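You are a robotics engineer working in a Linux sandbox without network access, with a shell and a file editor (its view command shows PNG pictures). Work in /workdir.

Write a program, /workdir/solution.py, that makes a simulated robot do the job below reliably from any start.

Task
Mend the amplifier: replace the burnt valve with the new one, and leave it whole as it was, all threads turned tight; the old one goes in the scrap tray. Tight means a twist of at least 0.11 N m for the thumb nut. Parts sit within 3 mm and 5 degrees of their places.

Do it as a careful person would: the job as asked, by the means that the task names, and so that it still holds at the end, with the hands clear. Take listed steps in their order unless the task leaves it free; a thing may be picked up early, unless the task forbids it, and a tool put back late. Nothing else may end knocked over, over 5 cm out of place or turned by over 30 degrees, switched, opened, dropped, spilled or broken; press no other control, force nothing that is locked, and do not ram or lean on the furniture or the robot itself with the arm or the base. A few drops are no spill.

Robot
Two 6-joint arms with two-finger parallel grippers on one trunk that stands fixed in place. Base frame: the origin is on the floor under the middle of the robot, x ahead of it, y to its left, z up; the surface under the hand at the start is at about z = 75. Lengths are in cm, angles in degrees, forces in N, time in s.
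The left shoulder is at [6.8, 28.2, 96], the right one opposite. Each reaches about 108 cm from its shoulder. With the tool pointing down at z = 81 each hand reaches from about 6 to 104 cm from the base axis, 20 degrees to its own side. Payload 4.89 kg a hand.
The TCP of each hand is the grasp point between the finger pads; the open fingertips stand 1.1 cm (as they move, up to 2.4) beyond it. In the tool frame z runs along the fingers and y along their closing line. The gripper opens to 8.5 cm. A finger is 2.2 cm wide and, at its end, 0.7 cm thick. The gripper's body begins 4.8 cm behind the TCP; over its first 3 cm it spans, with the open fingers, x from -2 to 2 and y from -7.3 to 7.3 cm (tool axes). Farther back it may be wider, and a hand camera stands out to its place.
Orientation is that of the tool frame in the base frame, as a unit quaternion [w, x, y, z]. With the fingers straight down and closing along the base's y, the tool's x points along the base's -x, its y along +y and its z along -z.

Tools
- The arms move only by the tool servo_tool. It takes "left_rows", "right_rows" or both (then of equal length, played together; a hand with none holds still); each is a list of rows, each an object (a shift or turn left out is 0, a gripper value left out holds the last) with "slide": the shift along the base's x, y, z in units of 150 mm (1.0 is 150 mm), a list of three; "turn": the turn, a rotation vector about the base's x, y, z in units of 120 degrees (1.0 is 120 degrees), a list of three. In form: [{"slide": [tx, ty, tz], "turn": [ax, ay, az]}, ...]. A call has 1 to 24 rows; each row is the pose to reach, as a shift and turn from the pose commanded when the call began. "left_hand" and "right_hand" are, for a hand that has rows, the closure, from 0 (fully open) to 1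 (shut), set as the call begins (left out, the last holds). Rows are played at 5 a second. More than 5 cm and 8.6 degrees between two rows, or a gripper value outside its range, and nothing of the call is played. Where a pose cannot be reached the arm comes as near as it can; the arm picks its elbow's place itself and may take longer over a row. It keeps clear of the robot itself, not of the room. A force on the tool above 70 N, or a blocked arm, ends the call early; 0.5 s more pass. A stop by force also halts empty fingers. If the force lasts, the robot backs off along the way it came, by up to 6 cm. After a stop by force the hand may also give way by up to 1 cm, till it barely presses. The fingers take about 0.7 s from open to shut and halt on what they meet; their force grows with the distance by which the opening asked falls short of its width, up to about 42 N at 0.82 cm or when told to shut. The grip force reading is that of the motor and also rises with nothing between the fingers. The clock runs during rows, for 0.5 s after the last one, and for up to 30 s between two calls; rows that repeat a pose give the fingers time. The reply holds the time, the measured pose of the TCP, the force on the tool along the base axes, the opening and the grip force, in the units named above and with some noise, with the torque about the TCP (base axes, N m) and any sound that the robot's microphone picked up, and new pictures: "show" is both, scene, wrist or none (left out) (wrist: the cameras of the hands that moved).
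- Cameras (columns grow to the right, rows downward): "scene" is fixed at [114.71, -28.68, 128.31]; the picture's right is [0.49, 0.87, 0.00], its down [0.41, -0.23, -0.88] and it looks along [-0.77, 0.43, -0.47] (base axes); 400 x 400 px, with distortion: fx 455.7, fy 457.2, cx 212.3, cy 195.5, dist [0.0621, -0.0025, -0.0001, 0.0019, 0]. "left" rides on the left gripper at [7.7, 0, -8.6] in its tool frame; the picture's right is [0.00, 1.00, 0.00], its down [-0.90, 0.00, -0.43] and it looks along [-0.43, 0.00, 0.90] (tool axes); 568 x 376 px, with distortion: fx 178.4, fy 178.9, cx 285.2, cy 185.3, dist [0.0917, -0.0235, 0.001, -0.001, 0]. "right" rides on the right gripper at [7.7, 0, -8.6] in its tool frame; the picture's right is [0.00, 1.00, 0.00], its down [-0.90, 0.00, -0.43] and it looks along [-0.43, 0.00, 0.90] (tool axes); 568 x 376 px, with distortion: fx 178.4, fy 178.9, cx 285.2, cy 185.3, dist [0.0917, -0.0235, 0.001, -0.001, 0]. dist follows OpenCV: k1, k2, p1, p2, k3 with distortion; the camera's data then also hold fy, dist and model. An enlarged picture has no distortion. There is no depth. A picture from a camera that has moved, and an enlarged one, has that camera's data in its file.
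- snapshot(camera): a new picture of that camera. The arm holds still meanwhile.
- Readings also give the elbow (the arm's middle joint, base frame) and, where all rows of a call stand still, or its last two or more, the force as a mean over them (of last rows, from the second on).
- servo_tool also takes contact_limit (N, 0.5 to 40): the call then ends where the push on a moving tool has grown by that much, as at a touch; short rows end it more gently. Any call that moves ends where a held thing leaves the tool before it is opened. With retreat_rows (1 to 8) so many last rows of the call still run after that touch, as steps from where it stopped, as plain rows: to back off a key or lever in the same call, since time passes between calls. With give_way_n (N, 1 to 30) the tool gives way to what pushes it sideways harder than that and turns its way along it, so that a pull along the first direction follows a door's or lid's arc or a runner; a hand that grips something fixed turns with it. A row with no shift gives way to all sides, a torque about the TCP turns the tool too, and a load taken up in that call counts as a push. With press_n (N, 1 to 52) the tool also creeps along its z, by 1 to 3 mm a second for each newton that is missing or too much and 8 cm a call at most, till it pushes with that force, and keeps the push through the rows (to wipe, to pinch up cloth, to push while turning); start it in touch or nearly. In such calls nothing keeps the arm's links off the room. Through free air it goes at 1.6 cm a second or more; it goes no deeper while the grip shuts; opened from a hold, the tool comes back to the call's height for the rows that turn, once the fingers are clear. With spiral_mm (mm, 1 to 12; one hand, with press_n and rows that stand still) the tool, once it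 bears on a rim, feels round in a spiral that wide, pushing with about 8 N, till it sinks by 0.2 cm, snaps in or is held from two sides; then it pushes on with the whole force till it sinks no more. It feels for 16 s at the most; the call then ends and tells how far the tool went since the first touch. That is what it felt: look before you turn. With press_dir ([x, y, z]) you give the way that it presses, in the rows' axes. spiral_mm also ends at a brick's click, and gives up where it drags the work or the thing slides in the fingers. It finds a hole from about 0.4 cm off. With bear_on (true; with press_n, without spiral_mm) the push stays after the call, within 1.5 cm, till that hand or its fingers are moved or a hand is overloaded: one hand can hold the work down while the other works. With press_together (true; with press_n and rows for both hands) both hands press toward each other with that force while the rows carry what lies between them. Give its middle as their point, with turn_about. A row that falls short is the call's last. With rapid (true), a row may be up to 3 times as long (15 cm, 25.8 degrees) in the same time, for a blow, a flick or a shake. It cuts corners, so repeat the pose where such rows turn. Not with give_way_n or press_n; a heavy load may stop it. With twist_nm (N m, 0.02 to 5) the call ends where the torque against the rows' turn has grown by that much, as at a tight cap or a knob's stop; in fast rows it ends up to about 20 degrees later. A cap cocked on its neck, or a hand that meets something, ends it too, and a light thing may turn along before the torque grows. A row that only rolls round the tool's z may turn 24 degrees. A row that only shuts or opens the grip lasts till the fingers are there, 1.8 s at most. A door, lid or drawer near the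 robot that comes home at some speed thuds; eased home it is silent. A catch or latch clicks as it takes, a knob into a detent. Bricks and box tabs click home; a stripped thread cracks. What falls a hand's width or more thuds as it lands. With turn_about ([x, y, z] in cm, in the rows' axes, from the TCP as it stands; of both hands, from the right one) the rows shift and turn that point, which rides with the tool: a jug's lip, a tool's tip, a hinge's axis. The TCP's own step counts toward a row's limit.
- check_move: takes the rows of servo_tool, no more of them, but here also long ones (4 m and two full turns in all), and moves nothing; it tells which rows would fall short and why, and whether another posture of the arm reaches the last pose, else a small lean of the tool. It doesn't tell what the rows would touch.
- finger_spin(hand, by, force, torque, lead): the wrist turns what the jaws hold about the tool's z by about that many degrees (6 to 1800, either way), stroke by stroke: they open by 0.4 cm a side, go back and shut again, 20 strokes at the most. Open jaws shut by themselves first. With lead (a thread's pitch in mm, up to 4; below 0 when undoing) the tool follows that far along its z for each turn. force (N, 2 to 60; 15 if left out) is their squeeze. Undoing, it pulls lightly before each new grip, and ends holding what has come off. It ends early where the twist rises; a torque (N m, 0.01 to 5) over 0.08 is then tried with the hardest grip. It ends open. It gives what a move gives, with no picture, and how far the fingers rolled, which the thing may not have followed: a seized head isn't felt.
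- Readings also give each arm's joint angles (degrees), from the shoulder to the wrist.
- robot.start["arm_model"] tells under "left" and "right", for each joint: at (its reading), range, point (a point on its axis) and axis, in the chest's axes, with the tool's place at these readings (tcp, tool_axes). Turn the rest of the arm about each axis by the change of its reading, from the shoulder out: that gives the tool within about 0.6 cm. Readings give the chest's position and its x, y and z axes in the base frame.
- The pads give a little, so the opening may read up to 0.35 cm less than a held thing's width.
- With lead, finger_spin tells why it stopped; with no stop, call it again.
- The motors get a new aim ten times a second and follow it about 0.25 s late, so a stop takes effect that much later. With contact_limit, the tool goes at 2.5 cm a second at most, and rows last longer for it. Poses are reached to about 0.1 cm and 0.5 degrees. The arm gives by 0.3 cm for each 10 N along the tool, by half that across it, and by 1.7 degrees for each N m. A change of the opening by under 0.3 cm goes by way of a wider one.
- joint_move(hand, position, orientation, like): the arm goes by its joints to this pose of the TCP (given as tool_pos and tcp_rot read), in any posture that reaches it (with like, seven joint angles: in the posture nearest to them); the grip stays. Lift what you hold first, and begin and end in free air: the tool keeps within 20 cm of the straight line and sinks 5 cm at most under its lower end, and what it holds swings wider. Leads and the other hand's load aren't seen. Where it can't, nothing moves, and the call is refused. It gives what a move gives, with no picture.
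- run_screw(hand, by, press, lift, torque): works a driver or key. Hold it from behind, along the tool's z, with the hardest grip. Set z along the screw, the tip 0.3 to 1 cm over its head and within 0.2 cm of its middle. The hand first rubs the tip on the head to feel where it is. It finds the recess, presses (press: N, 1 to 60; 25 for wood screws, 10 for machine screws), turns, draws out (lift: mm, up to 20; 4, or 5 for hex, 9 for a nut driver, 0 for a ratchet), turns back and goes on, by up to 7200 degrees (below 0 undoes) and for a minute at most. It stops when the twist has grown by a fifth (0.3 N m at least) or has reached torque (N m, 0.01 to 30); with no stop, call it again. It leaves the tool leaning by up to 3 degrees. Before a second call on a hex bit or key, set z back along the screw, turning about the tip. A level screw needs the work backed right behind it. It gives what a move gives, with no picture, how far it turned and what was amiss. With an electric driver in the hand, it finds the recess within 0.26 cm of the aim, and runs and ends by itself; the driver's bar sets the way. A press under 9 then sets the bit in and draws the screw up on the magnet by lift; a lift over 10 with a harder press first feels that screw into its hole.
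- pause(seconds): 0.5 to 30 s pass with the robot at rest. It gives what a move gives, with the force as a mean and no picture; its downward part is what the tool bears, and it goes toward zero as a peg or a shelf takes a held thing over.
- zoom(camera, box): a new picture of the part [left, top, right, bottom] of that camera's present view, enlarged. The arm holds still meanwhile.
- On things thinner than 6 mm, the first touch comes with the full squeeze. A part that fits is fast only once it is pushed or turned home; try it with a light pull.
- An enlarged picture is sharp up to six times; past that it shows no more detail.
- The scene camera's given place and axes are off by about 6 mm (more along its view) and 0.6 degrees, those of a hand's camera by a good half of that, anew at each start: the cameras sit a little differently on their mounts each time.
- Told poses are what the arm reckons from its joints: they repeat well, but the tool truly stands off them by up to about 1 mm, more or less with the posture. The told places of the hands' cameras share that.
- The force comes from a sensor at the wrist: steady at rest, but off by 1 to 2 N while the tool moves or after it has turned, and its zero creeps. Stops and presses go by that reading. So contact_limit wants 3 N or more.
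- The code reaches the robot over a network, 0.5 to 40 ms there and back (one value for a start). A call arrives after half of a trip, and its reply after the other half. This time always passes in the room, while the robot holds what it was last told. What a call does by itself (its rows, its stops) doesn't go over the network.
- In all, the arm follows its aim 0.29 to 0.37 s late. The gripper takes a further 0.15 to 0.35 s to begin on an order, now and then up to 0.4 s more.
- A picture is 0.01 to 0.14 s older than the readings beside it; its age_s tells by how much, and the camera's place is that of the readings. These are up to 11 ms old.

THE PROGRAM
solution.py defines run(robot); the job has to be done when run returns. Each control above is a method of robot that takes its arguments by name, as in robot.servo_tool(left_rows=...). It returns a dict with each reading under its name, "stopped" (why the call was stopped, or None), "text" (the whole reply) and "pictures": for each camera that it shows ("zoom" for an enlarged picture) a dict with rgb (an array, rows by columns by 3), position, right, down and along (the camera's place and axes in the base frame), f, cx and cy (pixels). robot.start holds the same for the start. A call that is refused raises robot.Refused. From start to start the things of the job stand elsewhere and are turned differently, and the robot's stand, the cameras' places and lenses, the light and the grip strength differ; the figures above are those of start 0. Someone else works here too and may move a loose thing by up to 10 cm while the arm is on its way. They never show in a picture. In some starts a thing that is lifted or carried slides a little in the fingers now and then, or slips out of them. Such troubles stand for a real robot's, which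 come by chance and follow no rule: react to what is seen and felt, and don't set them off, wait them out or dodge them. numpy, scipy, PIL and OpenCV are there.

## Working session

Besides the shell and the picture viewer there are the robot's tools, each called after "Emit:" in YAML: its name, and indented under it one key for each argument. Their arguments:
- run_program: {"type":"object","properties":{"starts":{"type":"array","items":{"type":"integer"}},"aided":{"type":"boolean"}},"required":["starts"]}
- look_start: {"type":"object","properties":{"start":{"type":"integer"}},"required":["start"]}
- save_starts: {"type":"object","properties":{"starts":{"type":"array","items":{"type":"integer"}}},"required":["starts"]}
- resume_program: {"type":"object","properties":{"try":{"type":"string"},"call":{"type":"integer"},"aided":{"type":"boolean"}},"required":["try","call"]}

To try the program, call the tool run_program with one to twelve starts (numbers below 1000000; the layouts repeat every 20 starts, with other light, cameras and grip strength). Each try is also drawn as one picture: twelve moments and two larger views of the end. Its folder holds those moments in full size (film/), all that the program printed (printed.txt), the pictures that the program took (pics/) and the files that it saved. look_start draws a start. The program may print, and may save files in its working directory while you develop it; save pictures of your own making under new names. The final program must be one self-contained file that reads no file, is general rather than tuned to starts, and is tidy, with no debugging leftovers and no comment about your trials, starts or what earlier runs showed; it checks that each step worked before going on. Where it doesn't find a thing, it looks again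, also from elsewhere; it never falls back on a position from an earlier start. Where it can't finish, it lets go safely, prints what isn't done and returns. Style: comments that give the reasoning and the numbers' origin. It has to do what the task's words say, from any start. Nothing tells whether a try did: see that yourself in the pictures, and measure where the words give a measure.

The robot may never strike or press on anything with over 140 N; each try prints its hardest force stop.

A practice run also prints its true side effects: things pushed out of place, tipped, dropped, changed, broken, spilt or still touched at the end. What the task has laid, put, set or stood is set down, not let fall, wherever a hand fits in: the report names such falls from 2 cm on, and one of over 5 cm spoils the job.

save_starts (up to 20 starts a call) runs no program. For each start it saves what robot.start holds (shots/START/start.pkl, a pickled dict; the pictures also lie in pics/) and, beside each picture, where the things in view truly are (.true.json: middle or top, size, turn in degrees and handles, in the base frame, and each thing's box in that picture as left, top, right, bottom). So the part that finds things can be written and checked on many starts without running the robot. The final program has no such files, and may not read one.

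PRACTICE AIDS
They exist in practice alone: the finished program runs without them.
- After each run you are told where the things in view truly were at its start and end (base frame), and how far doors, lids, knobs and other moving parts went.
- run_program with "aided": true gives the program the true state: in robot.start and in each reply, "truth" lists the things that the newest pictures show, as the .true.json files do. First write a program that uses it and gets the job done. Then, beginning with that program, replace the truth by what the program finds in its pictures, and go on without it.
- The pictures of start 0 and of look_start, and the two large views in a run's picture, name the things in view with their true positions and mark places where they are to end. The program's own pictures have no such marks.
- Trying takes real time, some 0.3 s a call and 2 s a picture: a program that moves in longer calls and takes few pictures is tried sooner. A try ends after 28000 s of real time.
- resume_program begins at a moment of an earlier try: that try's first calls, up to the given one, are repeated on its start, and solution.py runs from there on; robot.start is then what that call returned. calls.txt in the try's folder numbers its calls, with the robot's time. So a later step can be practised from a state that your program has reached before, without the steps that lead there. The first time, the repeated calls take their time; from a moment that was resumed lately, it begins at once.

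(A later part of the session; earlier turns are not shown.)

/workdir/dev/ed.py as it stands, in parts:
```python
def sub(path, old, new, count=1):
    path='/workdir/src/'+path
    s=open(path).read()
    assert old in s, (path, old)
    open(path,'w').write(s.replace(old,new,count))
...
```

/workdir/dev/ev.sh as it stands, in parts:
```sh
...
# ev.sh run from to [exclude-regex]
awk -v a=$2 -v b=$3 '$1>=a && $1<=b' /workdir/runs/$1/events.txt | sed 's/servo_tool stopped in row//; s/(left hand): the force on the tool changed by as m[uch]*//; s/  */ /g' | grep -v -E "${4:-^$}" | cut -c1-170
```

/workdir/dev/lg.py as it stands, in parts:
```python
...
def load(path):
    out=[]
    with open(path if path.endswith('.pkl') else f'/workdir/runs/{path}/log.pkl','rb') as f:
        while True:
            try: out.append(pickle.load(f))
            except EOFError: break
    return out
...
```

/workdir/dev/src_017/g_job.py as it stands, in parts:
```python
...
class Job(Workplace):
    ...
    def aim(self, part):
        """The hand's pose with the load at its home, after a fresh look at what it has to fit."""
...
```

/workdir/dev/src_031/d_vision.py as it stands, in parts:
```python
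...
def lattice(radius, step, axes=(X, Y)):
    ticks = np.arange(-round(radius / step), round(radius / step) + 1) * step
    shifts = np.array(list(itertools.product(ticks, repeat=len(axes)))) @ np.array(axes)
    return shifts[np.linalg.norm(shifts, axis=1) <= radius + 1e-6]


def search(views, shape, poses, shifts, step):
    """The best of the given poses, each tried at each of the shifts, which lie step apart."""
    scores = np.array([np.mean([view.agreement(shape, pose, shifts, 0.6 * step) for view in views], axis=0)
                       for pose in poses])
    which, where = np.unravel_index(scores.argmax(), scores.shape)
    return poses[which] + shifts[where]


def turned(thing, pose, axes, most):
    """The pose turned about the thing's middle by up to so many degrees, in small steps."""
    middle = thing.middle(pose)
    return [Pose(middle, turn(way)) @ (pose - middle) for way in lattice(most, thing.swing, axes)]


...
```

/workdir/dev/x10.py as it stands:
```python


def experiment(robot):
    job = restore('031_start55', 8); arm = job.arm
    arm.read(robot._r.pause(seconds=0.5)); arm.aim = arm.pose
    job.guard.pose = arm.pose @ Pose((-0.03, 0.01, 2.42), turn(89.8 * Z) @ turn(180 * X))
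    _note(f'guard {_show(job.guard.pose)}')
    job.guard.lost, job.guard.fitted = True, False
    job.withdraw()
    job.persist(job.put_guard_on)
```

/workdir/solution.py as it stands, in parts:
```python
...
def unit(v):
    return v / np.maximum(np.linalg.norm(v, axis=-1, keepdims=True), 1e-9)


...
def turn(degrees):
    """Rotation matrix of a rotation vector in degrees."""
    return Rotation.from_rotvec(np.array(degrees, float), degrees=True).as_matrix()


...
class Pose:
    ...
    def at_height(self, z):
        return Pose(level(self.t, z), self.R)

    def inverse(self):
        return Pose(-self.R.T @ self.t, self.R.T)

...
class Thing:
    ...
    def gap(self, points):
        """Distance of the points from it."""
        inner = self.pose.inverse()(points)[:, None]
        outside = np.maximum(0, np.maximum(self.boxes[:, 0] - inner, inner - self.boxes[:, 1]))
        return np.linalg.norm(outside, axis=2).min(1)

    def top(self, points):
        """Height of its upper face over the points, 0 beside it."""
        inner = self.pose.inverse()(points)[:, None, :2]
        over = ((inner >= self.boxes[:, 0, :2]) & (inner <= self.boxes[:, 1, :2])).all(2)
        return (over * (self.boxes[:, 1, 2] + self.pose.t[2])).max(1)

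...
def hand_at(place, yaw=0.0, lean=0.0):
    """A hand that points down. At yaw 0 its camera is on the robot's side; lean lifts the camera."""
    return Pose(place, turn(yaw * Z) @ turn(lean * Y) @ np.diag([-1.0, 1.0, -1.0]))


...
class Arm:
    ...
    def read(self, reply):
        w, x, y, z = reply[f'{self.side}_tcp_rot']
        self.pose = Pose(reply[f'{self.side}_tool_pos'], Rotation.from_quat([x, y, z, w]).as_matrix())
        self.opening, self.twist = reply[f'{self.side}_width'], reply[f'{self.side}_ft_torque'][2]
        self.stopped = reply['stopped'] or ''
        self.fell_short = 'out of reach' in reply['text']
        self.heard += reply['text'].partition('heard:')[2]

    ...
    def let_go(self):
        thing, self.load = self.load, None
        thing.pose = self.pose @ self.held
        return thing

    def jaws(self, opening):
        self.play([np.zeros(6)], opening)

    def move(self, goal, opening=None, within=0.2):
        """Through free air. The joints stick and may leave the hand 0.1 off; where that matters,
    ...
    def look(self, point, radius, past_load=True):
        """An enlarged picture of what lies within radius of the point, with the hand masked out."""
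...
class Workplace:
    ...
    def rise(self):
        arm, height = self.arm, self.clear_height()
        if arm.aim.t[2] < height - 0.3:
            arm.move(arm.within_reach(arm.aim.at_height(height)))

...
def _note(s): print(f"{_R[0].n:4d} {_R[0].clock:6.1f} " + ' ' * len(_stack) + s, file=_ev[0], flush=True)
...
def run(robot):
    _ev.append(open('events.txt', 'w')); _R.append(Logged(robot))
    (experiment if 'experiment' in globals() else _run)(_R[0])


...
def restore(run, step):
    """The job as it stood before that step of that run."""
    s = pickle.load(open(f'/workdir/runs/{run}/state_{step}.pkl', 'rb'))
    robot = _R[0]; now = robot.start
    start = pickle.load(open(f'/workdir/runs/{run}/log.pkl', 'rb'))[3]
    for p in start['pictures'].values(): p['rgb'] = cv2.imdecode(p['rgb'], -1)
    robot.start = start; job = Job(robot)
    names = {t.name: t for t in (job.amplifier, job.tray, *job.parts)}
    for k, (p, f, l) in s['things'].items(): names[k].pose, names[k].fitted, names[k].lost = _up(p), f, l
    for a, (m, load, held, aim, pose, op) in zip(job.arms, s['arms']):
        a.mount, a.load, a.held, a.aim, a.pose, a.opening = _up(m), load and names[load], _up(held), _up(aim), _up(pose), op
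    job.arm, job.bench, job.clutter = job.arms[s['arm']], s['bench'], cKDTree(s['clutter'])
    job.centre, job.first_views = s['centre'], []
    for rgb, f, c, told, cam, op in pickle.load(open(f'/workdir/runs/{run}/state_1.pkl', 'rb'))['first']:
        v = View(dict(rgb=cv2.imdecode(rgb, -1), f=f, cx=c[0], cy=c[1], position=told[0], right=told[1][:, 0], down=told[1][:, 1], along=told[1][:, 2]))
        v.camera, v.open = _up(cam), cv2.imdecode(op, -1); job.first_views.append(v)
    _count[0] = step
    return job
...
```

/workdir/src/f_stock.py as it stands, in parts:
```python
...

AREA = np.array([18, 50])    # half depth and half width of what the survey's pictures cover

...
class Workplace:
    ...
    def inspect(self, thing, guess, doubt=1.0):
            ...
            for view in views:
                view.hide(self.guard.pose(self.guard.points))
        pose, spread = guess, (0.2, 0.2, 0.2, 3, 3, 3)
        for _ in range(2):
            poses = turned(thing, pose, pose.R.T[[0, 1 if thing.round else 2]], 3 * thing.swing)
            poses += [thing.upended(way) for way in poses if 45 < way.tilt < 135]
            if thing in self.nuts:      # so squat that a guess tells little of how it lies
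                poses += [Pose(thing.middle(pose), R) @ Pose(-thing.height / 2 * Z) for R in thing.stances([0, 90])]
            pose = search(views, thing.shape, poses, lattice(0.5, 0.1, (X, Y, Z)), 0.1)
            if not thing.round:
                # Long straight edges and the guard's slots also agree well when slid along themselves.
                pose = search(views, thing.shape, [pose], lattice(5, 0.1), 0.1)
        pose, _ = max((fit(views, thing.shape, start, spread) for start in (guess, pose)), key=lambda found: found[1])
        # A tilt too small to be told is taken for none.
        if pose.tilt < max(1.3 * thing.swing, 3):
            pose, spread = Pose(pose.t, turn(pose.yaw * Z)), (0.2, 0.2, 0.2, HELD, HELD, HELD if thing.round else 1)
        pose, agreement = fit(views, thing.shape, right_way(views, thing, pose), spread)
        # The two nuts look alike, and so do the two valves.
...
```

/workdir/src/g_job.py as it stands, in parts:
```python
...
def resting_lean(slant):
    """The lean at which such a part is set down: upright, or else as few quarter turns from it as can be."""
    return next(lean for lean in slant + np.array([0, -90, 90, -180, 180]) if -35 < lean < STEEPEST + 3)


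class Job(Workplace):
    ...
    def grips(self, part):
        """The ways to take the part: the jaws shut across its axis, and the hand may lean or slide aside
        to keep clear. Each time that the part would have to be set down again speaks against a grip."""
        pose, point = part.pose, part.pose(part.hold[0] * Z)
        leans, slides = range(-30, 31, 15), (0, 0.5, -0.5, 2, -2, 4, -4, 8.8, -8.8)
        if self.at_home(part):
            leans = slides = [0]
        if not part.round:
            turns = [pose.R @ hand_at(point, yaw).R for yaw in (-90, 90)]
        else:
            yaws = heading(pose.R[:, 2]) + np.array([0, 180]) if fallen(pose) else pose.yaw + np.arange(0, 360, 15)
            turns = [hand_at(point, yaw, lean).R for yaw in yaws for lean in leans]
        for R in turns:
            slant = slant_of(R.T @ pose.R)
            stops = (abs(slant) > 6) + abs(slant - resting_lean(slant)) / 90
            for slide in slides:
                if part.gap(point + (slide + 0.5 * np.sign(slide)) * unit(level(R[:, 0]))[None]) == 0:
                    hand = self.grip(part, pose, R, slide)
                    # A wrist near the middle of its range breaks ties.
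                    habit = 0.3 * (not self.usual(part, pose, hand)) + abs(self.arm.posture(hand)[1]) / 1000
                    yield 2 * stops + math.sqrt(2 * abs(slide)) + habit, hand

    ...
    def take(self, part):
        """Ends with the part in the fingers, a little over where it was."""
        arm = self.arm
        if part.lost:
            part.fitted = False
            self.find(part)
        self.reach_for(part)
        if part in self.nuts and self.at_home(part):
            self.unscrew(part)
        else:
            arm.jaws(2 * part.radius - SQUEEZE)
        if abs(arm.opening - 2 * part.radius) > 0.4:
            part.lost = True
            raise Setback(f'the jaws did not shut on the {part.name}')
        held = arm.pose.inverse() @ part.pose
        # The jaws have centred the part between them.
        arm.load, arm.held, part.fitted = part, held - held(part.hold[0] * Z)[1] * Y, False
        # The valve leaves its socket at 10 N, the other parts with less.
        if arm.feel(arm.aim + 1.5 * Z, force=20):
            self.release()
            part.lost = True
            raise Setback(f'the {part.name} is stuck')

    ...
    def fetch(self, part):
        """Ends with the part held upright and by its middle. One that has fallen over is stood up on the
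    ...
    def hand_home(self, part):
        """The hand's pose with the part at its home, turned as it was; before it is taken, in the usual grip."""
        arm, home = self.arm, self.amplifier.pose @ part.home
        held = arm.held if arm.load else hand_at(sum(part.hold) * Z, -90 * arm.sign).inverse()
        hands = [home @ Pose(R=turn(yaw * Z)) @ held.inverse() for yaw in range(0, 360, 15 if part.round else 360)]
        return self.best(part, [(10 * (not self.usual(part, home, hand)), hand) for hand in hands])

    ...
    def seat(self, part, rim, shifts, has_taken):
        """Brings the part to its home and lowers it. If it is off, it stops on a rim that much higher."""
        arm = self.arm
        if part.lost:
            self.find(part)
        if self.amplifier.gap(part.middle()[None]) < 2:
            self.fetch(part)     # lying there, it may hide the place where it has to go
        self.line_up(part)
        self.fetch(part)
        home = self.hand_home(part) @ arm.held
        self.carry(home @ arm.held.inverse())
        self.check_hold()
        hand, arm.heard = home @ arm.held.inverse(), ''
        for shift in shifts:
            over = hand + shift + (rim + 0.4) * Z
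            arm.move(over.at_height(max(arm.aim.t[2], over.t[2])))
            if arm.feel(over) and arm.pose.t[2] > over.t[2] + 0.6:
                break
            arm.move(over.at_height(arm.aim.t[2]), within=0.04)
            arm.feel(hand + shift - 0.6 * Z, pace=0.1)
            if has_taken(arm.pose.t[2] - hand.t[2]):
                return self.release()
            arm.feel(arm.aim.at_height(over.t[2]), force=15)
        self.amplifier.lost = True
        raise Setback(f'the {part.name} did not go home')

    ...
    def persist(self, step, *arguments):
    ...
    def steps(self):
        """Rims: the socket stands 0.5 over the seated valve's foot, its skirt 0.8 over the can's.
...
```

View /workdir/view/m.png

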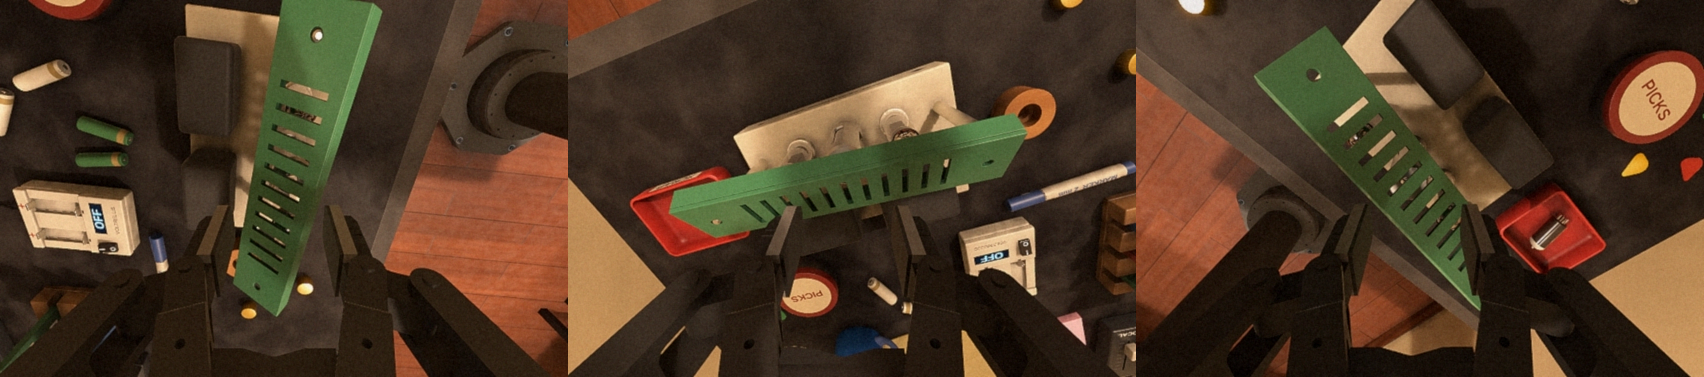

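```bash
cd /workdir && PYTHONPATH=dev:$PYTHONPATH python - <<'E'
from ed import *
sub('g_job.py','''        if self.amplifier.gap(part.middle()[None]) < 2:
            self.fetch(part)     # lying there, it may hide the place where it has to go
''','''        if self.amplifier.top(part.pose(part.points)).any():
            self.fetch(part)     # lying on the amplifier, it may hide the place where it has to go
''')
sub('f_stock.py','''            pose = search(views, thing.shape, poses, lattice(0.5, 0.1, (X, Y, Z)), 0.1)
''','''            if thing is self.guard:     # on the studs' ends it may roll far about its length
                poses += turned(thing, pose, [pose.R[:, 1]], 40, 4)
            pose = search(views, thing.shape, poses, lattice(0.5, 0.1, (X, Y, Z)), 0.1)
''')
sub('d_vision.py','''def turned(thing, pose, axes, most):
    """The pose turned about the thing's middle by up to so many degrees, in small steps."""
    middle = thing.middle(pose)
    return [Pose(middle, turn(way)) @ (pose - middle) for way in lattice(most, thing.swing, axes)]
''','''def turned(thing, pose, axes, most, step=None):
    """The pose turned about the thing's middle by up to so many degrees, in small steps."""
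    middle = thing.middle(pose)
    return [Pose(middle, turn(way)) @ (pose - middle) for way in lattice(most, step or thing.swing, axes)]
''')
E
./mk.sh dev/x10.py; cat > dev/rp.py <<'E'
# rp.py run : plays the log back through /workdir/solution.py as far as the calls agree, prints the events
import sys, os, pickle, shutil, cv2, tempfile
sys.path.insert(0,'/workdir')
import solution as S
run=sys.argv[1]; src=f'/workdir/runs/{run}'; last=int(sys.argv[2])
f=open(src+'/log.pkl','rb'); cnt=[0]
def nxt():
    n,t,k,d=pickle.load(f)
    for p in d['pictures'].values(): p['rgb']=cv2.imdecode(p['rgb'],-1)
    return n,k,d
class R:
    Refused=type('Refused',(Exception,),{})
    def __init__(s): s.start=nxt()[2]
    def pause(s,**k): return s.start
    def __getattr__(s,name):
        def call(**kw):
            n,k,d=nxt(); cnt[0]+=1; assert n==name and cnt[0]<=last,(n,name); return d
        return call
r=R()
d=tempfile.mkdtemp(); os.chdir(d)
try: S.run(r)
except BaseException as e: print('ended',repr(e))
print(open('events.txt').read()[-3000:]); shutil.rmtree(d)
E
time python dev/rp.py 032_start55 19 | cut -c1-170
```

```text
1612 solution.py
ended Failure('the arm does not reach where the guard needs it')
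   0  983.0 guard [81.07 3.01 90.62 y-0.3 t0.3]
   0  983.0 withdraw 
   2  986.7 STEP 8
   2  986.7 seat guard 1.20  
   2  986.7  find guard
  11  997.9   scan 10.7s [81.86 3.00 87.40 y-5.3 t0.0] [81.86 2.80 87.40 y-5.3 t0.0] [80.86 0.00 86.60 y-5.3 t0.0]
  11  997.9   inspect guard [81.86 3.00 87.40 y-5.3 t0.0]
  19 1016.3    fit [81.66 2.99 87.39 y-4.7 t13.3] 0.33
  19 1016.3    fit [81.11 2.99 87.38 y-6.3 t33.2] 0.76
  19 1016.3    fit [81.11 2.99 87.38 y-6.3 t33.2] 0.76
  19 1016.3   = True [81.11 2.99 87.38 y-6.3 t33.2] ERR guard [0.02 0.07 0.1 ] tilt 33.2/33
  19 1016.3  take guard
  19 1016.3   best guard 
  19 1016.3   best RAISED the arm does not reach where the guard needs it
  19 1016.3  take RAISED the arm does not reach where the guard needs it
  19 1016.3 seat RAISED the arm does not reach where the guard needs it

real	0m15.999s
user	0m12.737s
sys	0m3.075s
```

```bash
cd /workdir && PYTHONPATH=dev:$PYTHONPATH python - <<'E'
from ed import *
sub('g_job.py','''            turns = [pose.R @ hand_at(point, yaw).R for yaw in (-90, 90)]
''','''            rolls = np.linspace(0, math.degrees(math.asin(pose.R[2, 0])), 1 + round(pose.tilt / 10))
            turns = [pose.R @ turn(roll * Y) @ hand_at(point, yaw).R for yaw in (-90, 90) for roll in rolls]
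''')
sub('g_job.py','''            stops = (abs(slant) > 6) + abs(slant - resting_lean(slant)) / 90
''','''            stops = (abs(slant) > 6) + abs(slant - resting_lean(slant)) / 90 + 6 * abs(R[:, 1] @ pose.R[:, 2])
''')
sub('g_job.py','''        held = arm.pose.inverse() @ part.pose
        # The jaws have centred the part between them.
        arm.load, arm.held, part.fitted = part, held - held(part.hold[0] * Z)[1] * Y, False
''','''        # The jaws have squared the part up and centred it between them.
        held = arm.pose.inverse() @ part.pose
        point, axis = held(part.hold[0] * Z), held.R[:, 2]
        square = turn(np.degrees(np.cross(axis, unit(axis * (1, 0, 1)))))
        arm.load, arm.held, part.fitted = part, Pose(point * (1, 0, 1), square) @ (held - point), False
''')
E
cat > dev/x11.py <<'E'


# drops the guard on the studs, to practise that recovery
def experiment(robot):
    import os
    n = int(os.getcwd().split('start')[-1]); rng = np.random.default_rng(n)
    job = Job(robot)
    for step in job.steps()[:3]: job.persist(*step[1:])
    arm, guard = job.arm, job.guard
    grips = Job.grips
    for k in range(5):
        Job.grips = grips
        job.persist(job.fetch, guard)
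        hand = job.hand_home(guard) + (rng.choice([-1, 1]) * rng.uniform(0.25, 0.9), rng.uniform(-0.6, 0.6), rng.uniform(2, 3.5))
        arm.move(hand.at_height(arm.aim.t[2] + 1)); arm.move(hand)
        arm.let_go().lost = True; arm.jaws(6); arm.jaws(6); job.rise()
        arm.look(guard.middle(), 14)
        _note(f"DROPPED {[(t['centre'], t['yaw'], t['tilt']) for t in robot.truth if t['name'] == 'valve guard']} upright only {k % 2}")
        if k % 2:
            Job.grips = lambda self, part: [o for o in grips(self, part) if abs(o[1].R[0, 2]) < 0.1]
        job.persist(job.put_guard_on)
E
./mk.sh dev/x11.py; python dev/rp.py 032_start55 19 | cut -c1-170 | tail -8; python - <<'E'
import sys; sys.path.insert(0,'/workdir')
from solution import *
for a in (33,-33):
    R=turn(-6*Z)@turn(a*Y); roll=math.degrees(math.asin(R[2,0])); print(roll, Pose(R=R@turn(roll*Y)).tilt)
E
```

```text
1626 solution.py
ended ValueError("invalid literal for int() with base 10: '/tmp/tmpw7wyvhnx'")

-32.99999999999999 0.0
32.99999999999999 0.0
```

Emit:
run_program:
  starts: [14,15,16,17]
  aided: true

```text
start 14: the program crashed; ended at 2224 s after 1098 calls; force stops 0; side effects: none; picture: runs/033_start14/film.png
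truly, at the start (base frame, cm): valve guard middle [66.0, 13.0, 87.2], turned -90.0 degrees; new valve middle [75.9, 32.8, 77.8], turned -170.0 degrees; power valve middle [66.0, 17.4, 83.1], turned -90.0 degrees; power valve middle [66.0, 8.6, 83.1], turned -90.0 degrees; screening can middle [66.0, 13.0, 82.7], turned -90.0 degrees; thumb nut middle [66.0, 21.5, 88.7], turned -90.0 degrees; thumb nut middle [66.0, 4.5, 88.7], turned -90.0 degrees; burnt valve middle [66.0, 13.0, 82.2], turned -90.0 degrees; scrap top [66.9, -5.3, 75.4], turned -130.0 degrees; scrap tray middle [66.9, -5.3, 76.4], turned -130.0 degrees; valve holder middle [70.0, 30.0, 76.2], turned -90.0 degrees; amplifier middle [69.0, 13.0, 81.9], turned -90.0 degrees; marker middle [80.8, 34.8, 75.7], turned -86.0 degrees; charger switch middle [85.7, 28.6, 78.0], turned to -12.0 degrees (shut -12.0, open 12.0); drive middle [86.8, 44.0, 80.8], turned -90.0 degrees; guitar pick middle [81.9, -6.9, 75.1], turned -90.0 degrees
truly, at the end (base frame, cm): valve guard middle [66.7, 13.0, 87.2], turned -90.0 degrees; new valve middle [75.9, 32.8, 77.8], turned -170.0 degrees; power valve middle [66.0, 17.4, 83.1], turned -90.0 degrees; power valve middle [66.0, 8.6, 83.1], turned -90.0 degrees; screening can middle [65.8, 13.0, 82.9], turned -90.0 degrees; thumb nut middle [61.0, 33.1, 75.7], turned -27.0 degrees; thumb nut middle [67.0, 39.1, 75.7], turned -45.0 degrees; burnt valve middle [66.0, 13.0, 82.2], turned -90.0 degrees; scrap top [66.9, -5.3, 75.4], turned -130.0 degrees; amplifier middle [69.0, 13.0, 81.9], turned -90.0 degrees; valve holder middle [70.0, 30.0, 76.2], turned -90.0 degrees; scrap tray middle [66.9, -5.3, 76.4], turned -130.0 degrees; battery middle [85.0, 15.0,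 75.7], turned -104.0 degrees; battery middle [86.0, 18.3, 75.7], turned -82.0 degrees; tin lid middle [85.0, 1.0, 77.8], turned -90.0 degrees; pick tin middle [85.0, 1.0, 76.5], turned -90.0 degrees
truly, parts that move: charger switch turns from -12 (shut) to 12 (open) degrees: -12 at the start, -12 to -12 on the way, -12 at the end; second spring contact slides from 0 (shut) to 4 (open) mm: -0 at the start, -0 to -0 on the way, -0 at the end; first spring contact slides from 0 (shut) to 4 (open) mm: -0 at the start, -0 to -0 on the way, -0 at the end; copy button slides from 0 (shut) to 2 (open) mm: -0 at the start, -0 to -0 on the way, -0 at the end
the hand met something on its way down; trying again
the jaws did not shut on the guard; trying again
the jaws did not shut on the guard; trying again
the jaws did not shut on the guard; trying again
the jaws did not shut on the guard; trying again
the jaws did not shut on the guard; trying again
the jaws did not shut on the guard; trying again
the jaws did not shut on the guard; trying again
the jaws did not shut on the guard; trying again
the jaws did not shut on the guard; trying again
the jaws did not shut on the guard; trying again
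Traceback (most recent call last):
  File "solution.py", line 1570, in run
    (experiment if 'experiment' in globals() else _run)(_R[0])
    ~~~~~~~~~~~~~~~~~~~~~~~~~~~~~~~~~~~~~~~~~~~~~~~~~~~^^^^^^^
  File "solution.py", line 1626, in experiment
    job.persist(job.put_guard_on)
    ~~~~~~~~~~~^^^^^^^^^^^^^^^^^^
  File "solution.py", line 1604, in _new_persist
    return _persist(self, step, *a)
  File "solution.py", line 1463, in persist
    raise Failure('too many setbacks')
<run_path>.Failure: too many setbacks

start 15: the program crashed; ended at 1421 s after 599 calls; force stops 0; side effects: none; picture: runs/033_start15/film.png
truly, at the start (base frame, cm): valve guard middle [81.0, 3.0, 87.2], turned -90.0 degrees; new valve middle [73.0, 16.4, 77.8], turned -166.0 degrees; power valve middle [81.0, 7.4, 83.1], turned -90.0 degrees; power valve middle [81.0, -1.4, 83.1], turned -90.0 degrees; screening can middle [81.0, 3.0, 82.7], turned -90.0 degrees; thumb nut middle [81.0, 11.5, 88.7], turned -90.0 degrees; thumb nut middle [81.0, -5.5, 88.7], turned -90.0 degrees; burnt valve middle [81.0, 3.0, 82.2], turned -90.0 degrees; scrap top [85.0, -17.0, 75.4], turned -90.0 degrees; valve holder middle [85.0, 20.0, 76.2], turned -90.0 degrees
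truly, at the end (base frame, cm): valve guard middle [82.3, 2.7, 87.5], turned -91.0 degrees; new valve middle [73.0, 16.4, 77.8], turned -166.0 degrees; power valve middle [81.0, 7.4, 83.1], turned -90.0 degrees; power valve middle [81.0, -1.4, 83.1], turned -90.0 degrees; screening can middle [81.0, 3.0, 82.7], turned -90.0 degrees; thumb nut middle [76.1, 24.5, 75.7], turned -45.0 degrees; thumb nut middle [83.4, 30.6, 75.7], turned -45.0 degrees; burnt valve middle [81.0, 3.0, 82.2], turned -90.0 degrees; scrap top [85.0, -17.0, 75.4], turned -90.0 degrees; valve holder middle [85.0, 20.0, 76.2], turned -90.0 degrees; pen middle [95.9, 45.4, 75.4], turned -93.0 degrees; marker middle [95.8, 24.8, 75.7], turned -86.0 degrees; drive middle [101.8, 34.0, 80.8], turned -90.0 degrees; copy button middle [102.5, 46.2, 80.5], slid to -0.0 (shut 0.0, open 0.2); amplifier middle [84.0, 3.0, 81.9], turned -90.0 degrees; drive middle [106.0, 34.0, 80.8], turned -90.0 degrees
truly, parts that move: charger switch turns from -12 (shut) to 12 (open) degrees: -12 at the start, -12 to -12 on the way, -12 at the end; second spring contact slides from 0 (shut) to 4 (open) mm: -0 at the start, -0 to -0 on the way, -0 at the end; first spring contact slides from 0 (shut) to 4 (open) mm: -0 at the start, -0 to -0 on the way, -0 at the end; copy button slides from 0 (shut) to 2 (open) mm: -0 at the start, -0 to -0 on the way, -0 at the end
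the jaws did not shut on the guard; trying again
the hand met something on its way down; trying again
the hand met something on its way down; trying again
the hand met something on its way down; trying again
the jaws did not shut on the guard; trying again
the jaws did not shut on the guard; trying again
the jaws did not shut on the guard; trying again
Traceback (most recent call last):
  File "solution.py", line 1570, in run
    (experiment if 'experiment' in globals() else _run)(_R[0])
    ~~~~~~~~~~~~~~~~~~~~~~~~~~~~~~~~~~~~~~~~~~~~~~~~~~~^^^^^^^
  File "solution.py", line 1626, in experiment
    job.persist(job.put_guard_on)
    ~~~~~~~~~~~^^^^^^^^^^^^^^^^^^
  File "solution.py", line 1604, in _new_persist
    return _persist(self, step, *a)
  File "solution.py", line 1460, in persist
    return step(*arguments)
  File "solution.py", line 1380, in put_guard_on
    self.seat(self.guard, 1.2, FEEL_ROUND, lambda high: high < 0.6)
    ~~~~~~~~~^^^^^^^^^^^^^^^^^^^^^^^^^^^^^^^^^^^^^^^^^^^^^^^^^^^^^^
  File "solution.py", line 1549, in wrapped
    try: out = fn(self, *a, **k)
               ~~^^^^^^^^^^^^^^^
  File "solution.py", line 1330, in seat
    self.find(part)
    ~~~~~~~~~^^^^^^
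  File "solution.py", line 1549, in wrapped
    try: out = fn(self, *a, **k)
               ~~^^^^^^^^^^^^^^^
  File "solution.py", line 952, in find
    raise Failure(f'the {thing.name} was not found')
<run_path>.Failure: the guard was not found

start 16: the program crashed; ended at 1296 s after 531 calls; force stops 0; side effects: none; picture: runs/033_start16/film.png
truly, at the start (base frame, cm): valve guard middle [76.0, 3.0, 87.2], turned -90.0 degrees; new valve middle [68.5, 16.2, 77.8], turned -95.0 degrees; power valve middle [76.0, 7.4, 83.1], turned -90.0 degrees; power valve middle [76.0, -1.4, 83.1], turned -90.0 degrees; screening can middle [76.0, 3.0, 82.7], turned -90.0 degrees; thumb nut middle [76.0, 11.5, 88.7], turned -90.0 degrees; thumb nut middle [76.0, -5.5, 88.7], turned -90.0 degrees; burnt valve middle [76.0, 3.0, 82.2], turned -90.0 degrees; scrap top [80.0, -17.0, 75.4], turned -90.0 degrees; scrap tray middle [80.0, -17.0, 76.4], turned -90.0 degrees; valve holder middle [80.0, 20.0, 76.2], turned -90.0 degrees
truly, at the end (base frame, cm): valve guard middle [77.0, 2.2, 87.3], turned -91.0 degrees; new valve middle [68.5, 16.2, 77.8], turned -95.0 degrees; power valve middle [76.0, 7.4, 83.1], turned -90.0 degrees; power valve middle [76.0, -1.4, 83.1], turned -90.0 degrees; screening can middle [75.8, 3.0, 82.9], turned -90.0 degrees; thumb nut middle [71.1, 24.5, 75.7], turned -44.0 degrees; thumb nut middle [69.6, -13.0, 75.7], turned -60.0 degrees; burnt valve middle [76.0, 3.0, 82.2], turned -90.0 degrees; scrap top [80.0, -17.0, 75.4], turned -90.0 degrees; valve holder middle [80.0, 20.0, 76.2], turned -90.0 degrees; pen middle [90.9, 45.4, 75.4], turned -93.0 degrees; marker middle [90.8, 24.8, 75.7], turned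 -86.0 degrees; drive middle [96.8, 34.0, 80.8], turned -90.0 degrees; amplifier middle [79.0, 3.0, 81.9], turned -90.0 degrees; drive middle [101.0, 34.0, 80.8], turned -90.0 degrees; dock switch middle [97.5, 54.0, 80.6], turned to -12.0 degrees (shut -12.0, open 12.0)
truly, parts that move: charger switch turns from -12 (shut) to 12 (open) degrees: -12 at the start, -12 to -12 on the way, -12 at the end; second spring contact slides from 0 (shut) to 4 (open) mm: -0 at the start, -0 to -0 on the way, -0 at the end; first spring contact slides from 0 (shut) to 4 (open) mm: -0 at the start, -0 to -0 on the way, -0 at the end; copy button slides from 0 (shut) to 2 (open) mm: -0 at the start, -0 to -0 on the way, -0 at the end; dock switch turns from -12 (shut) to 12 (open) degrees: -12 at the start, -12 to -12 on the way, -12 at the end
the hand met something on its way down; trying again
the hand met something on its way down; trying again
the hand met something on its way down; trying again
the hand met something on its way down; trying again
a move was stopped: stopped in row 1 (left hand): the held thing left the tool; the commanded pose is now the measured one; trying again
the jaws did not shut on the guard; trying again
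the jaws did not shut on the guard; trying again
the jaws did not shut on the guard; trying again
Traceback (most recent call last):
  File "solution.py", line 1570, in run
    (experiment if 'experiment' in globals() else _run)(_R[0])
    ~~~~~~~~~~~~~~~~~~~~~~~~~~~~~~~~~~~~~~~~~~~~~~~~~~~^^^^^^^
  File "solution.py", line 1626, in experiment
    job.persist(job.put_guard_on)
    ~~~~~~~~~~~^^^^^^^^^^^^^^^^^^
  File "solution.py", line 1604, in _new_persist
    return _persist(self, step, *a)
  File "solution.py", line 1460, in persist
    return step(*arguments)
  File "solution.py", line 1380, in put_guard_on
    self.seat(self.guard, 1.2, FEEL_ROUND, lambda high: high < 0.6)
    ~~~~~~~~~^^^^^^^^^^^^^^^^^^^^^^^^^^^^^^^^^^^^^^^^^^^^^^^^^^^^^^
  File "solution.py", line 1549, in wrapped
    try: out = fn(self, *a, **k)
               ~~^^^^^^^^^^^^^^^
  File "solution.py", line 1330, in seat
    self.find(part)
    ~~~~~~~~~^^^^^^
  File "solution.py", line 1549, in wrapped
    try: out = fn(self, *a, **k)
               ~~^^^^^^^^^^^^^^^
  File "solution.py", line 952, in find
    raise Failure(f'the {thing.name} was not found')
<run_path>.Failure: the guard was not found

start 17: the program crashed; ended at 1064 s after 421 calls; force stops 0; side effects: va holder was pushed out of place; picture: runs/033_start17/film.png
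truly, at the start (base frame, cm): valve guard middle [61.0, 8.0, 87.2], turned -90.0 degrees; new valve middle [52.5, 0.7, 77.8], turned 147.0 degrees; power valve middle [61.0, 12.4, 83.1], turned -90.0 degrees; power valve middle [61.0, 3.6, 83.1], turned -90.0 degrees; screening can middle [61.0, 8.0, 82.7], turned -90.0 degrees; thumb nut middle [61.0, 16.5, 88.7], turned -90.0 degrees; thumb nut middle [61.0, -0.5, 88.7], turned -90.0 degrees; burnt valve middle [61.0, 8.0, 82.2], turned -90.0 degrees; scrap top [65.0, -12.0, 75.4], turned -90.0 degrees; drive middle [81.8, 39.0, 80.8], turned -90.0 degrees; valve holder middle [65.0, 25.0, 76.2], turned -90.0 degrees; scrap tray middle [65.0, -12.0, 76.4], turned -90.0 degrees; marker middle [75.8, 29.8, 75.7], turned -86.0 degrees; drive middle [86.0, 39.0, 80.8], turned -90.0 degrees; charger switch middle [80.7, 23.6, 78.0], turned to -12.0 degrees (shut -12.0, open 12.0); first spring contact middle [83.5, 23.0, 77.6], slid to -0.0 (shut 0.0, open 0.4)
truly, at the end (base frame, cm): valve guard middle [64.4, 20.7, 80.5], turned -93.0 degrees; new valve middle [52.5, 0.7, 77.8], turned 147.0 degrees; power valve middle [60.9, 12.4, 83.1], turned -90.0 degrees; power valve middle [60.9, 3.6, 83.1], turned -90.0 degrees; screening can middle [61.0, 8.0, 82.7], turned -90.0 degrees; thumb nut middle [56.1, 27.9, 75.7], turned -30.0 degrees; thumb nut middle [54.6, -8.1, 75.7], turned -60.0 degrees; burnt valve middle [61.0, 8.0, 82.2], turned -90.0 degrees; scrap top [65.0, -12.0, 75.4], turned -90.0 degrees; valve holder middle [63.0, 32.1, 76.2], turned -89.0 degrees; marker middle [75.8, 29.8, 75.7], turned -86.0 degrees; charger switch middle [80.7, 23.6, 78.0], turned to -12.0 degrees (shut -12.0, open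 12.0); drive middle [81.8, 39.0, 80.8], turned -90.0 degrees; first spring contact middle [83.5, 23.0, 77.6], slid to -0.0 (shut 0.0, open 0.4); drive middle [86.0, 39.0, 80.8], turned -90.0 degrees; amplifier middle [64.0, 8.0, 81.9], turned -90.0 degrees
truly, parts that move: charger switch turns from -12 (shut) to 12 (open) degrees: -12 at the start, -12 to -12 on the way, -12 at the end; first spring contact slides from 0 (shut) to 4 (open) mm: -0 at the start, -0 to -0 on the way, -0 at the end; second spring contact slides from 0 (shut) to 4 (open) mm: -0 at the start, -0 to -0 on the way, -0 at the end; copy button slides from 0 (shut) to 2 (open) mm: -0 at the start, -0 to -0 on the way, -0 at the end
the guard is not where it was; trying again
the guard is not where it was; trying again
the guard is not where it was; trying again
the hand met something on its way down; trying again
the guard is not where it was; trying again
Traceback (most recent call last):
  File "solution.py", line 1570, in run
    (experiment if 'experiment' in globals() else _run)(_R[0])
    ~~~~~~~~~~~~~~~~~~~~~~~~~~~~~~~~~~~~~~~~~~~~~~~~~~~^^^^^^^
  File "solution.py", line 1626, in experiment
    job.persist(job.put_guard_on)
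    ~~~~~~~~~~~^^^^^^^^^^^^^^^^^^
  File "solution.py", line 1604, in _new_persist
    return _persist(self, step, *a)
  File "solution.py", line 1460, in persist
    return step(*arguments)
  File "solution.py", line 1380, in put_guard_on
    self.seat(self.guard, 1.2, FEEL_ROUND, lambda high: high < 0.6)
    ~~~~~~~~~^^^^^^^^^^^^^^^^^^^^^^^^^^^^^^^^^^^^^^^^^^^^^^^^^^^^^^
  File "solution.py", line 1549, in wrapped
    try: out = fn(self, *a, **k)
               ~~^^^^^^^^^^^^^^^
  File "solution.py", line 1330, in seat
    self.find(part)
    ~~~~~~~~~^^^^^^
  File "solution.py", line 1549, in wrapped
    try: out = fn(self, *a, **k)
               ~~^^^^^^^^^^^^^^^
  File "solution.py", line 952, in find
    raise Failure(f'the {thing.name} was not found')
<run_path>.Failure: the guard was not found
```

```bash
cd /workdir && for s in 14 15; do echo == $s; grep -E "DROPPED|RAISED|ERR guard| ! |STEP" runs/033_start$s/events.txt | sed 's/  */ /g' | awk '$1>110' | grep -v "seat RAISED\|finger_spin" | cut -c1-175 | head -75; done
```

```text
== 14
 118 566.0 ! servo_tool stopped in row 11 (left hand): the force on the tool changed by as muc [] pos [66.98, 39.04, 77.37] F [-0.3, 0.5, 0.8] T 0.01 w 2.2
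 120 569.6 STEP 3
 124 578.2 = [65.93 12.98 86.42 y0.0 t0.0] ERR guard [-0.07 -0.02 -0.03] tilt 0.0/0
 127 581.3 = [65.94 12.98 86.42 y0.0 t0.0] ERR guard [-0.06 -0.02 -0.03] tilt 0.0/0
 131 585.3 = held [-0.02 0.03 2.32 y89.8 t180.0] slant 0.0 ERR guard [-0.01 -0.02 -0.07] tilt 0.2/0
 137 591.0 DROPPED [([65.1, 13.0, 87.3], -90.0, 51)] upright only 0
 137 591.0 STEP 4
 153 618.7 = False [65.55 13.22 89.70 y0.0 t0.2] ERR guard [0.44 0.22 3.15] tilt 0.2/51
 161 631.5 = False [65.55 13.22 89.70 y0.0 t0.2] ERR guard [0.44 0.22 3.15] tilt 0.2/51
 169 644.1 = False [65.55 13.22 89.70 y0.0 t0.2] ERR guard [0.44 0.22 3.15] tilt 0.2/51
 201 705.8 = True [65.65 12.97 86.77 y0.1 t51.2] ERR guard [-0.04 -0.03 -0.06] tilt 51.2/51
 204 713.7 = [65.65 12.97 86.77 y-0.1 t51.2] ERR guard [-0.04 -0.03 -0.06] tilt 51.2/51
 206 717.2 ! servo_tool stopped in row 9 (left hand): the force on the tool changed by as much ['heard: pop'] pos [63.79, 12.98, 89.89] F [-0.8, -0.6, -0.4] T 0.04 w 5.84
 206 717.2 take RAISED the hand met something on its way down
 212 725.4 = [65.65 12.90 86.77 y-0.3 t51.2] ERR guard [-0.24 -0.09 0.04] tilt 51.2/58
 215 729.0 = [65.65 12.90 86.77 y-0.9 t51.2] ERR guard [-0.24 -0.09 0.04] tilt 51.2/58
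 219 732.9 = held [-0.03 0.04 2.85 y-89.9 t179.8] slant -0.2 ERR guard [-0.06 0. -0.05] tilt 51.0/57
 225 739.8 = held [-0.03 0.05 2.87 y-89.9 t179.8] slant -0.2 ERR guard [-0.08 0.05 -0.03] tilt 0.3/6
 229 747.1 = held [-0.03 0.06 2.86 y-89.9 t179.8] slant -0.2 ERR guard [-0.14 0.04 -0.08] tilt 0.3/6
 236 758.8 ! servo_tool stopped in row 18 (left hand): the force on the tool changed by as muc [] pos [65.98, 12.96, 89.38] F [0.3, -0.1, 0.9] T 0.02 w 4.44
 246 770.4 = True [65.95 13.04 86.44 y0.3 t0.0] ERR guard [-0.05 0.04 -0.01] tilt 0.0/0
 246 770.4 STEP 5
 249 778.3 = [65.95 13.05 86.44 y0.3 t0.0] ERR guard [-0.05 0.05 -0.01] tilt 0.0/0
 252 781.3 = [65.95 13.05 86.44 y0.2 t0.0] ERR guard [-0.05 0.05 -0.01] tilt 0.0/0
 256 785.2 = held [0.04 0.03 2.37 y89.9 t179.8] slant -0.2 ERR guard [-0.01 -0.06 -0.08] tilt 0.1/0
 262 790.8 DROPPED [([66.7, 13.0, 87.2], -90.0, 58)] upright only 1
 262 790.8 STEP 6
 278 819.0 = False [66.58 13.01 89.53 y0.2 t0.1] ERR guard [-0.12 0.01 3.08] tilt 0.1/58
 286 832.6 = False [66.58 13.01 89.53 y0.2 t0.1] ERR guard [-0.12 0.01 3.08] tilt 0.1/58
 294 845.3 = False [66.58 13.01 89.53 y0.2 t0.1] ERR guard [-0.12 0.01 3.08] tilt 0.1/58
 326 907.5 = True [66.04 13.03 86.75 y-0.0 t57.7] ERR guard [-0.02 0.03 -0.05] tilt 57.7/58
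 329 914.9 = [66.04 13.03 86.75 y-0.1 t57.7] ERR guard [-0.02 0.03 -0.05] tilt 57.7/58
 332 918.5 = [66.04 13.03 86.75 y-0.1 t57.7] ERR guard [-0.02 0.03 -0.05] tilt 57.7/58
 334 920.6 take RAISED the jaws did not shut on the guard
 352 951.2 = False [66.04 13.03 86.75 y-0.1 t57.7] ERR guard [-0.02 0.03 -0.05] tilt 57.7/58
 360 964.3 = False [66.04 13.03 86.75 y-0.1 t57.7] ERR guard [-0.02 0.03 -0.05] tilt 57.7/58
 368 977.2 = False [66.04 13.03 86.75 y-0.1 t57.7] ERR guard [-0.02 0.03 -0.05] tilt 57.7/58
 400 1040.4 = True [66.02 13.01 86.74 y-0.3 t57.8] ERR guard [-0.04 0.01 -0.06] tilt 57.8/58
 403 1047.6 = [66.03 13.01 86.74 y-0.4 t57.8] ERR guard [-0.04 0.01 -0.06] tilt 57.8/58
 406 1051.3 = [66.03 13.01 86.74 y-0.4 t57.8] ERR guard [-0.04 0.01 -0.06] tilt 57.8/58
 408 1053.3 take RAISED the jaws did not shut on the guard
 426 1084.0 = False [66.03 13.01 86.74 y-0.4 t57.8] ERR guard [-0.04 0.01 -0.06] tilt 57.8/58
 434 1097.3 = False [66.03 13.01 86.74 y-0.4 t57.8] ERR guard [-0.04 0.01 -0.06] tilt 57.8/58
 442 1110.0 = False [66.03 13.01 86.74 y-0.4 t57.8] ERR guard [-0.04 0.01 -0.06] tilt 57.8/58
 474 1172.4 = False [66.03 13.01 86.74 y-0.4 t57.8] ERR guard [-0.04 0.01 -0.06] tilt 57.8/58
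 482 1184.9 = False [66.03 13.01 86.74 y-0.4 t57.8] ERR guard [-0.04 0.01 -0.06] tilt 57.8/58
 490 1198.0 = False [66.03 13.01 86.74 y-0.4 t57.8] ERR guard [-0.04 0.01 -0.06] tilt 57.8/58
 498 1210.7 = False [66.03 13.01 86.74 y-0.4 t57.8] ERR guard [-0.04 0.01 -0.06] tilt 57.8/58
 506 1223.8 = False [66.03 13.01 86.74 y-0.4 t57.8] ERR guard [-0.04 0.01 -0.06] tilt 57.8/58
 514 1236.2 = False [66.03 13.01 86.74 y-0.4 t57.8] ERR guard [-0.04 0.01 -0.06] tilt 57.8/58
 546 1290.2 = True [66.01 12.99 86.77 y-0.7 t57.8] ERR guard [-0.05 -0. -0.03] tilt 57.8/58
 550 1299.0 = [66.01 13.00 86.77 y-0.8 t57.8] ERR guard [-0.05 -0. -0.03] tilt 57.8/58
 553 1302.6 = [66.01 13.00 86.77 y-0.7 t57.8] ERR guard [-0.05 -0. -0.03] tilt 57.8/58
 555 1304.7 take RAISED the jaws did not shut on the guard
 573 1333.1 = True [66.08 11.88 86.94 y-0.2 t60.9] ERR guard [ 0.04 -1.12 0.11] tilt 60.9/58
 576 1340.0 = [66.08 13.14 86.94 y-0.7 t60.9] ERR guard [0.04 0.13 0.11] tilt 60.9/58
 579 1343.7 = [66.08 13.14 86.94 y-0.1 t60.9] ERR guard [0.04 0.14 0.11] tilt 60.9/58
 581 1345.8 take RAISED the jaws did not shut on the guard
 599 1374.8 = False [66.08 13.14 86.94 y-0.1 t60.9] ERR guard [0.04 0.14 0.11] tilt 60.9/58
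 607 1387.2 = False [66.08 13.14 86.94 y-0.1 t60.9] ERR guard [0.04 0.14 0.11] tilt 60.9/58
 615 1399.6 = False [66.08 13.14 86.94 y-0.1 t60.9] ERR guard [0.04 0.14 0.11] tilt 60.9/58
 647 1459.2 = True [66.03 13.00 86.76 y-0.2 t57.9] ERR guard [-0.03 -0. -0.04] tilt 57.9/58
 650 1465.9 = [66.03 13.00 86.76 y-0.2 t57.9] ERR guard [-0.03 -0. -0.04] tilt 57.9/58
 653 1469.6 = [66.03 13.00 86.76 y-0.2 t57.9] ERR guard [-0.03 -0. -0.04] tilt 57.9/58
 655 1471.8 take RAISED the jaws did not shut on the guard
 673 1500.8 = False [66.03 13.00 86.76 y-0.2 t57.9] ERR guard [-0.03 -0. -0.04] tilt 57.9/58
 681 1513.9 = False [66.03 13.00 86.76 y-0.2 t57.9] ERR guard [-0.03 -0. -0.04] tilt 57.9/58
 689 1526.3 = False [66.03 13.00 86.76 y-0.2 t57.9] ERR guard [-0.03 -0. -0.04] tilt 57.9/58
 721 1585.8 = True [66.03 13.01 86.74 y-0.1 t57.8] ERR guard [-0.04 0.01 -0.06] tilt 57.8/58
 724 1592.5 = [66.03 13.01 86.74 y-0.2 t57.8] ERR guard [-0.04 0.01 -0.06] tilt 57.8/58
 727 1596.2 = [66.03 13.01 86.74 y-0.1 t57.8] ERR guard [-0.04 0.01 -0.06] tilt 57.8/58
 729 1598.2 take RAISED the jaws did not shut on the guard
 747 1627.3 = False [66.03 13.01 86.74 y-0.1 t57.8] ERR guard [-0.04 0.01 -0.06] tilt 57.8/58
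 755 1640.2 = False [66.03 13.01 86.74 y-0.1 t57.8] ERR guard [-0.04 0.01 -0.06] tilt 57.8/58
 763 1652.8 = False [66.03 13.01 86.74 y-0.1 t57.8] ERR guard [-0.04 0.01 -0.06] tilt 57.8/58
== 15
 117 605.9 ! servo_tool stopped in row 11 (left hand): the force on the tool changed by as muc [] pos [83.45, 30.54, 77.53] F [0.0, 0.1, 0.5] T 0.01 w 2.21
 119 609.6 STEP 3
 123 618.5 = [81.00 2.94 86.50 y-0.1 t0.0] ERR guard [ 0. -0.06 0.05] tilt 0.0/0
 126 621.7 = [81.01 2.94 86.50 y-0.0 t0.0] ERR guard [ 0.01 -0.06 0.05] tilt 0.0/0
 130 626.0 = held [0.03 0.02 2.42 y90.1 t179.7] slant -0.3 ERR guard [ 0.05 -0.05 0.02] tilt 0.1/0
 136 632.3 DROPPED [([81.9, 2.8, 87.3], -90.0, 51)] upright only 0
 136 632.3 STEP 4
 153 660.4 = False [81.74 2.73 88.51 y-0.0 t0.0] ERR guard [-0.16 -0.07 1.96] tilt 0.0/51
 161 673.5 = True [81.46 2.78 87.43 y-0.2 t62.1] ERR guard [ 0.22 -0.02 0.48] tilt 62.1/51
 165 684.0 = [81.46 2.92 87.43 y-0.5 t62.1] ERR guard [0.22 0.11 0.48] tilt 62.1/51
 171 690.3 = [81.46 2.99 87.43 y-0.5 t62.1] ERR guard [0.22 0.18 0.48] tilt 62.1/51
 173 692.4 take RAISED the jaws did not shut on the guard
 192 724.2 = True [81.49 2.71 87.45 y-0.1 t62.0] ERR guard [ 0.16 -0.1 0.4 ] tilt 62.0/53
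 195 732.8 take RAISED the hand met something on its way down
 199 740.3 take RAISED the hand met something on its way down
 203 747.5 take RAISED the hand met something on its way down
 207 751.3 = [81.49 2.92 87.45 y-0.2 t62.0] ERR guard [0.16 0.11 0.4 ] tilt 62.0/53
 210 755.3 = [81.49 2.92 87.45 y-0.2 t62.0] ERR guard [0.16 0.11 0.4 ] tilt 62.0/53
 212 757.4 take RAISED the jaws did not shut on the guard
 231 789.4 = False [81.49 2.92 87.45 y-0.2 t62.0] ERR guard [0.16 0.21 0.4 ] tilt 62.0/55
 239 802.4 = False [81.49 2.92 87.45 y-0.2 t62.0] ERR guard [0.16 0.21 0.4 ] tilt 62.0/55
 247 815.8 = True [81.43 2.70 87.05 y-0.1 t56.0] ERR guard [ 0.06 -0.01 0.07] tilt 56.0/55
 251 823.9 = [81.43 2.70 87.05 y-0.0 t56.0] ERR guard [ 0.06 -0.01 0.07] tilt 56.0/55
 254 827.6 = [81.43 2.70 87.05 y-0.0 t56.0] ERR guard [ 0.06 -0.01 0.07] tilt 56.0/55
 256 830.0 take RAISED the jaws did not shut on the guard
 275 861.8 = False [81.43 2.70 87.05 y-0.0 t56.0] ERR guard [-0.04 -0.01 -0.03] tilt 56.0/58
 283 876.1 = False [81.43 2.70 87.05 y-0.0 t56.0] ERR guard [-0.04 -0.01 -0.03] tilt 56.0/58
 291 890.1 = False [81.43 2.70 87.05 y-0.0 t56.0] ERR guard [-0.04 -0.01 -0.03] tilt 56.0/58
 323 950.6 = False [81.43 2.70 87.05 y-0.0 t56.0] ERR guard [-0.04 -0.01 -0.03] tilt 56.0/58
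 331 963.8 = False [81.43 2.70 87.05 y-0.0 t56.0] ERR guard [-0.04 -0.01 -0.03] tilt 56.0/58
 339 977.7 = False [81.43 2.70 87.05 y-0.0 t56.0] ERR guard [-0.04 -0.01 -0.03] tilt 56.0/58
 347 991.2 = False [81.43 2.70 87.05 y-0.0 t56.0] ERR guard [-0.04 -0.01 -0.03] tilt 56.0/58
 355 1004.9 = False [81.43 2.70 87.05 y-0.0 t56.0] ERR guard [-0.04 -0.01 -0.03] tilt 56.0/58
 363 1017.4 = False [81.43 2.70 87.05 y-0.0 t56.0] ERR guard [-0.04 -0.01 -0.03] tilt 56.0/58
 395 1077.8 = False [81.43 2.70 87.05 y-0.0 t56.0] ERR guard [-0.04 -0.01 -0.03] tilt 56.0/58
 403 1090.7 = False [81.43 2.70 87.05 y-0.0 t56.0] ERR guard [-0.04 -0.01 -0.03] tilt 56.0/58
 411 1104.1 = True [81.50 2.70 87.11 y-0.1 t58.4] ERR guard [ 0.04 -0.01 0. ] tilt 58.4/58
 415 1114.2 = [81.50 2.70 87.11 y-0.0 t58.4] ERR guard [ 0.04 -0.01 0. ] tilt 58.4/58
 418 1118.1 = [81.50 2.70 87.11 y-0.1 t58.4] ERR guard [ 0.04 -0.01 0. ] tilt 58.4/58
 420 1120.4 take RAISED the jaws did not shut on the guard
 439 1150.8 = False [81.50 2.70 87.11 y-0.1 t58.4] ERR guard [-0.16 -0.01 0. ] tilt 58.4/62
 447 1164.5 = False [81.50 2.70 87.11 y-0.1 t58.4] ERR guard [-0.16 -0.01 0. ] tilt 58.4/62
 455 1178.3 = False [81.50 2.70 87.11 y-0.1 t58.4] ERR guard [-0.16 -0.01 0. ] tilt 58.4/62
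 487 1236.2 = False [81.50 2.70 87.11 y-0.1 t58.4] ERR guard [-0.16 -0.01 0. ] tilt 58.4/62
 495 1248.8 = False [81.50 2.70 87.11 y-0.1 t58.4] ERR guard [-0.16 -0.01 0. ] tilt 58.4/62
 503 1262.2 = False [81.50 2.70 87.11 y-0.1 t58.4] ERR guard [-0.16 -0.01 0. ] tilt 58.4/62
 511 1274.7 = False [81.50 2.70 87.11 y-0.1 t58.4] ERR guard [-0.16 -0.01 0. ] tilt 58.4/62
 519 1287.6 = False [81.50 2.70 87.11 y-0.1 t58.4] ERR guard [-0.16 -0.01 0. ] tilt 58.4/62
 527 1300.5 = False [81.50 2.70 87.11 y-0.1 t58.4] ERR guard [-0.16 -0.01 0. ] tilt 58.4/62
 559 1359.1 = False [81.50 2.70 87.11 y-0.1 t58.4] ERR guard [-0.16 -0.01 0. ] tilt 58.4/62
 567 1371.6 = False [81.50 2.70 87.11 y-0.1 t58.4] ERR guard [-0.16 -0.01 0. ] tilt 58.4/62
 575 1385.3 = False [81.50 2.70 87.11 y-0.1 t58.4] ERR guard [-0.16 -0.01 0. ] tilt 58.4/62
 599 1421.1 find RAISED the guard was not found
```

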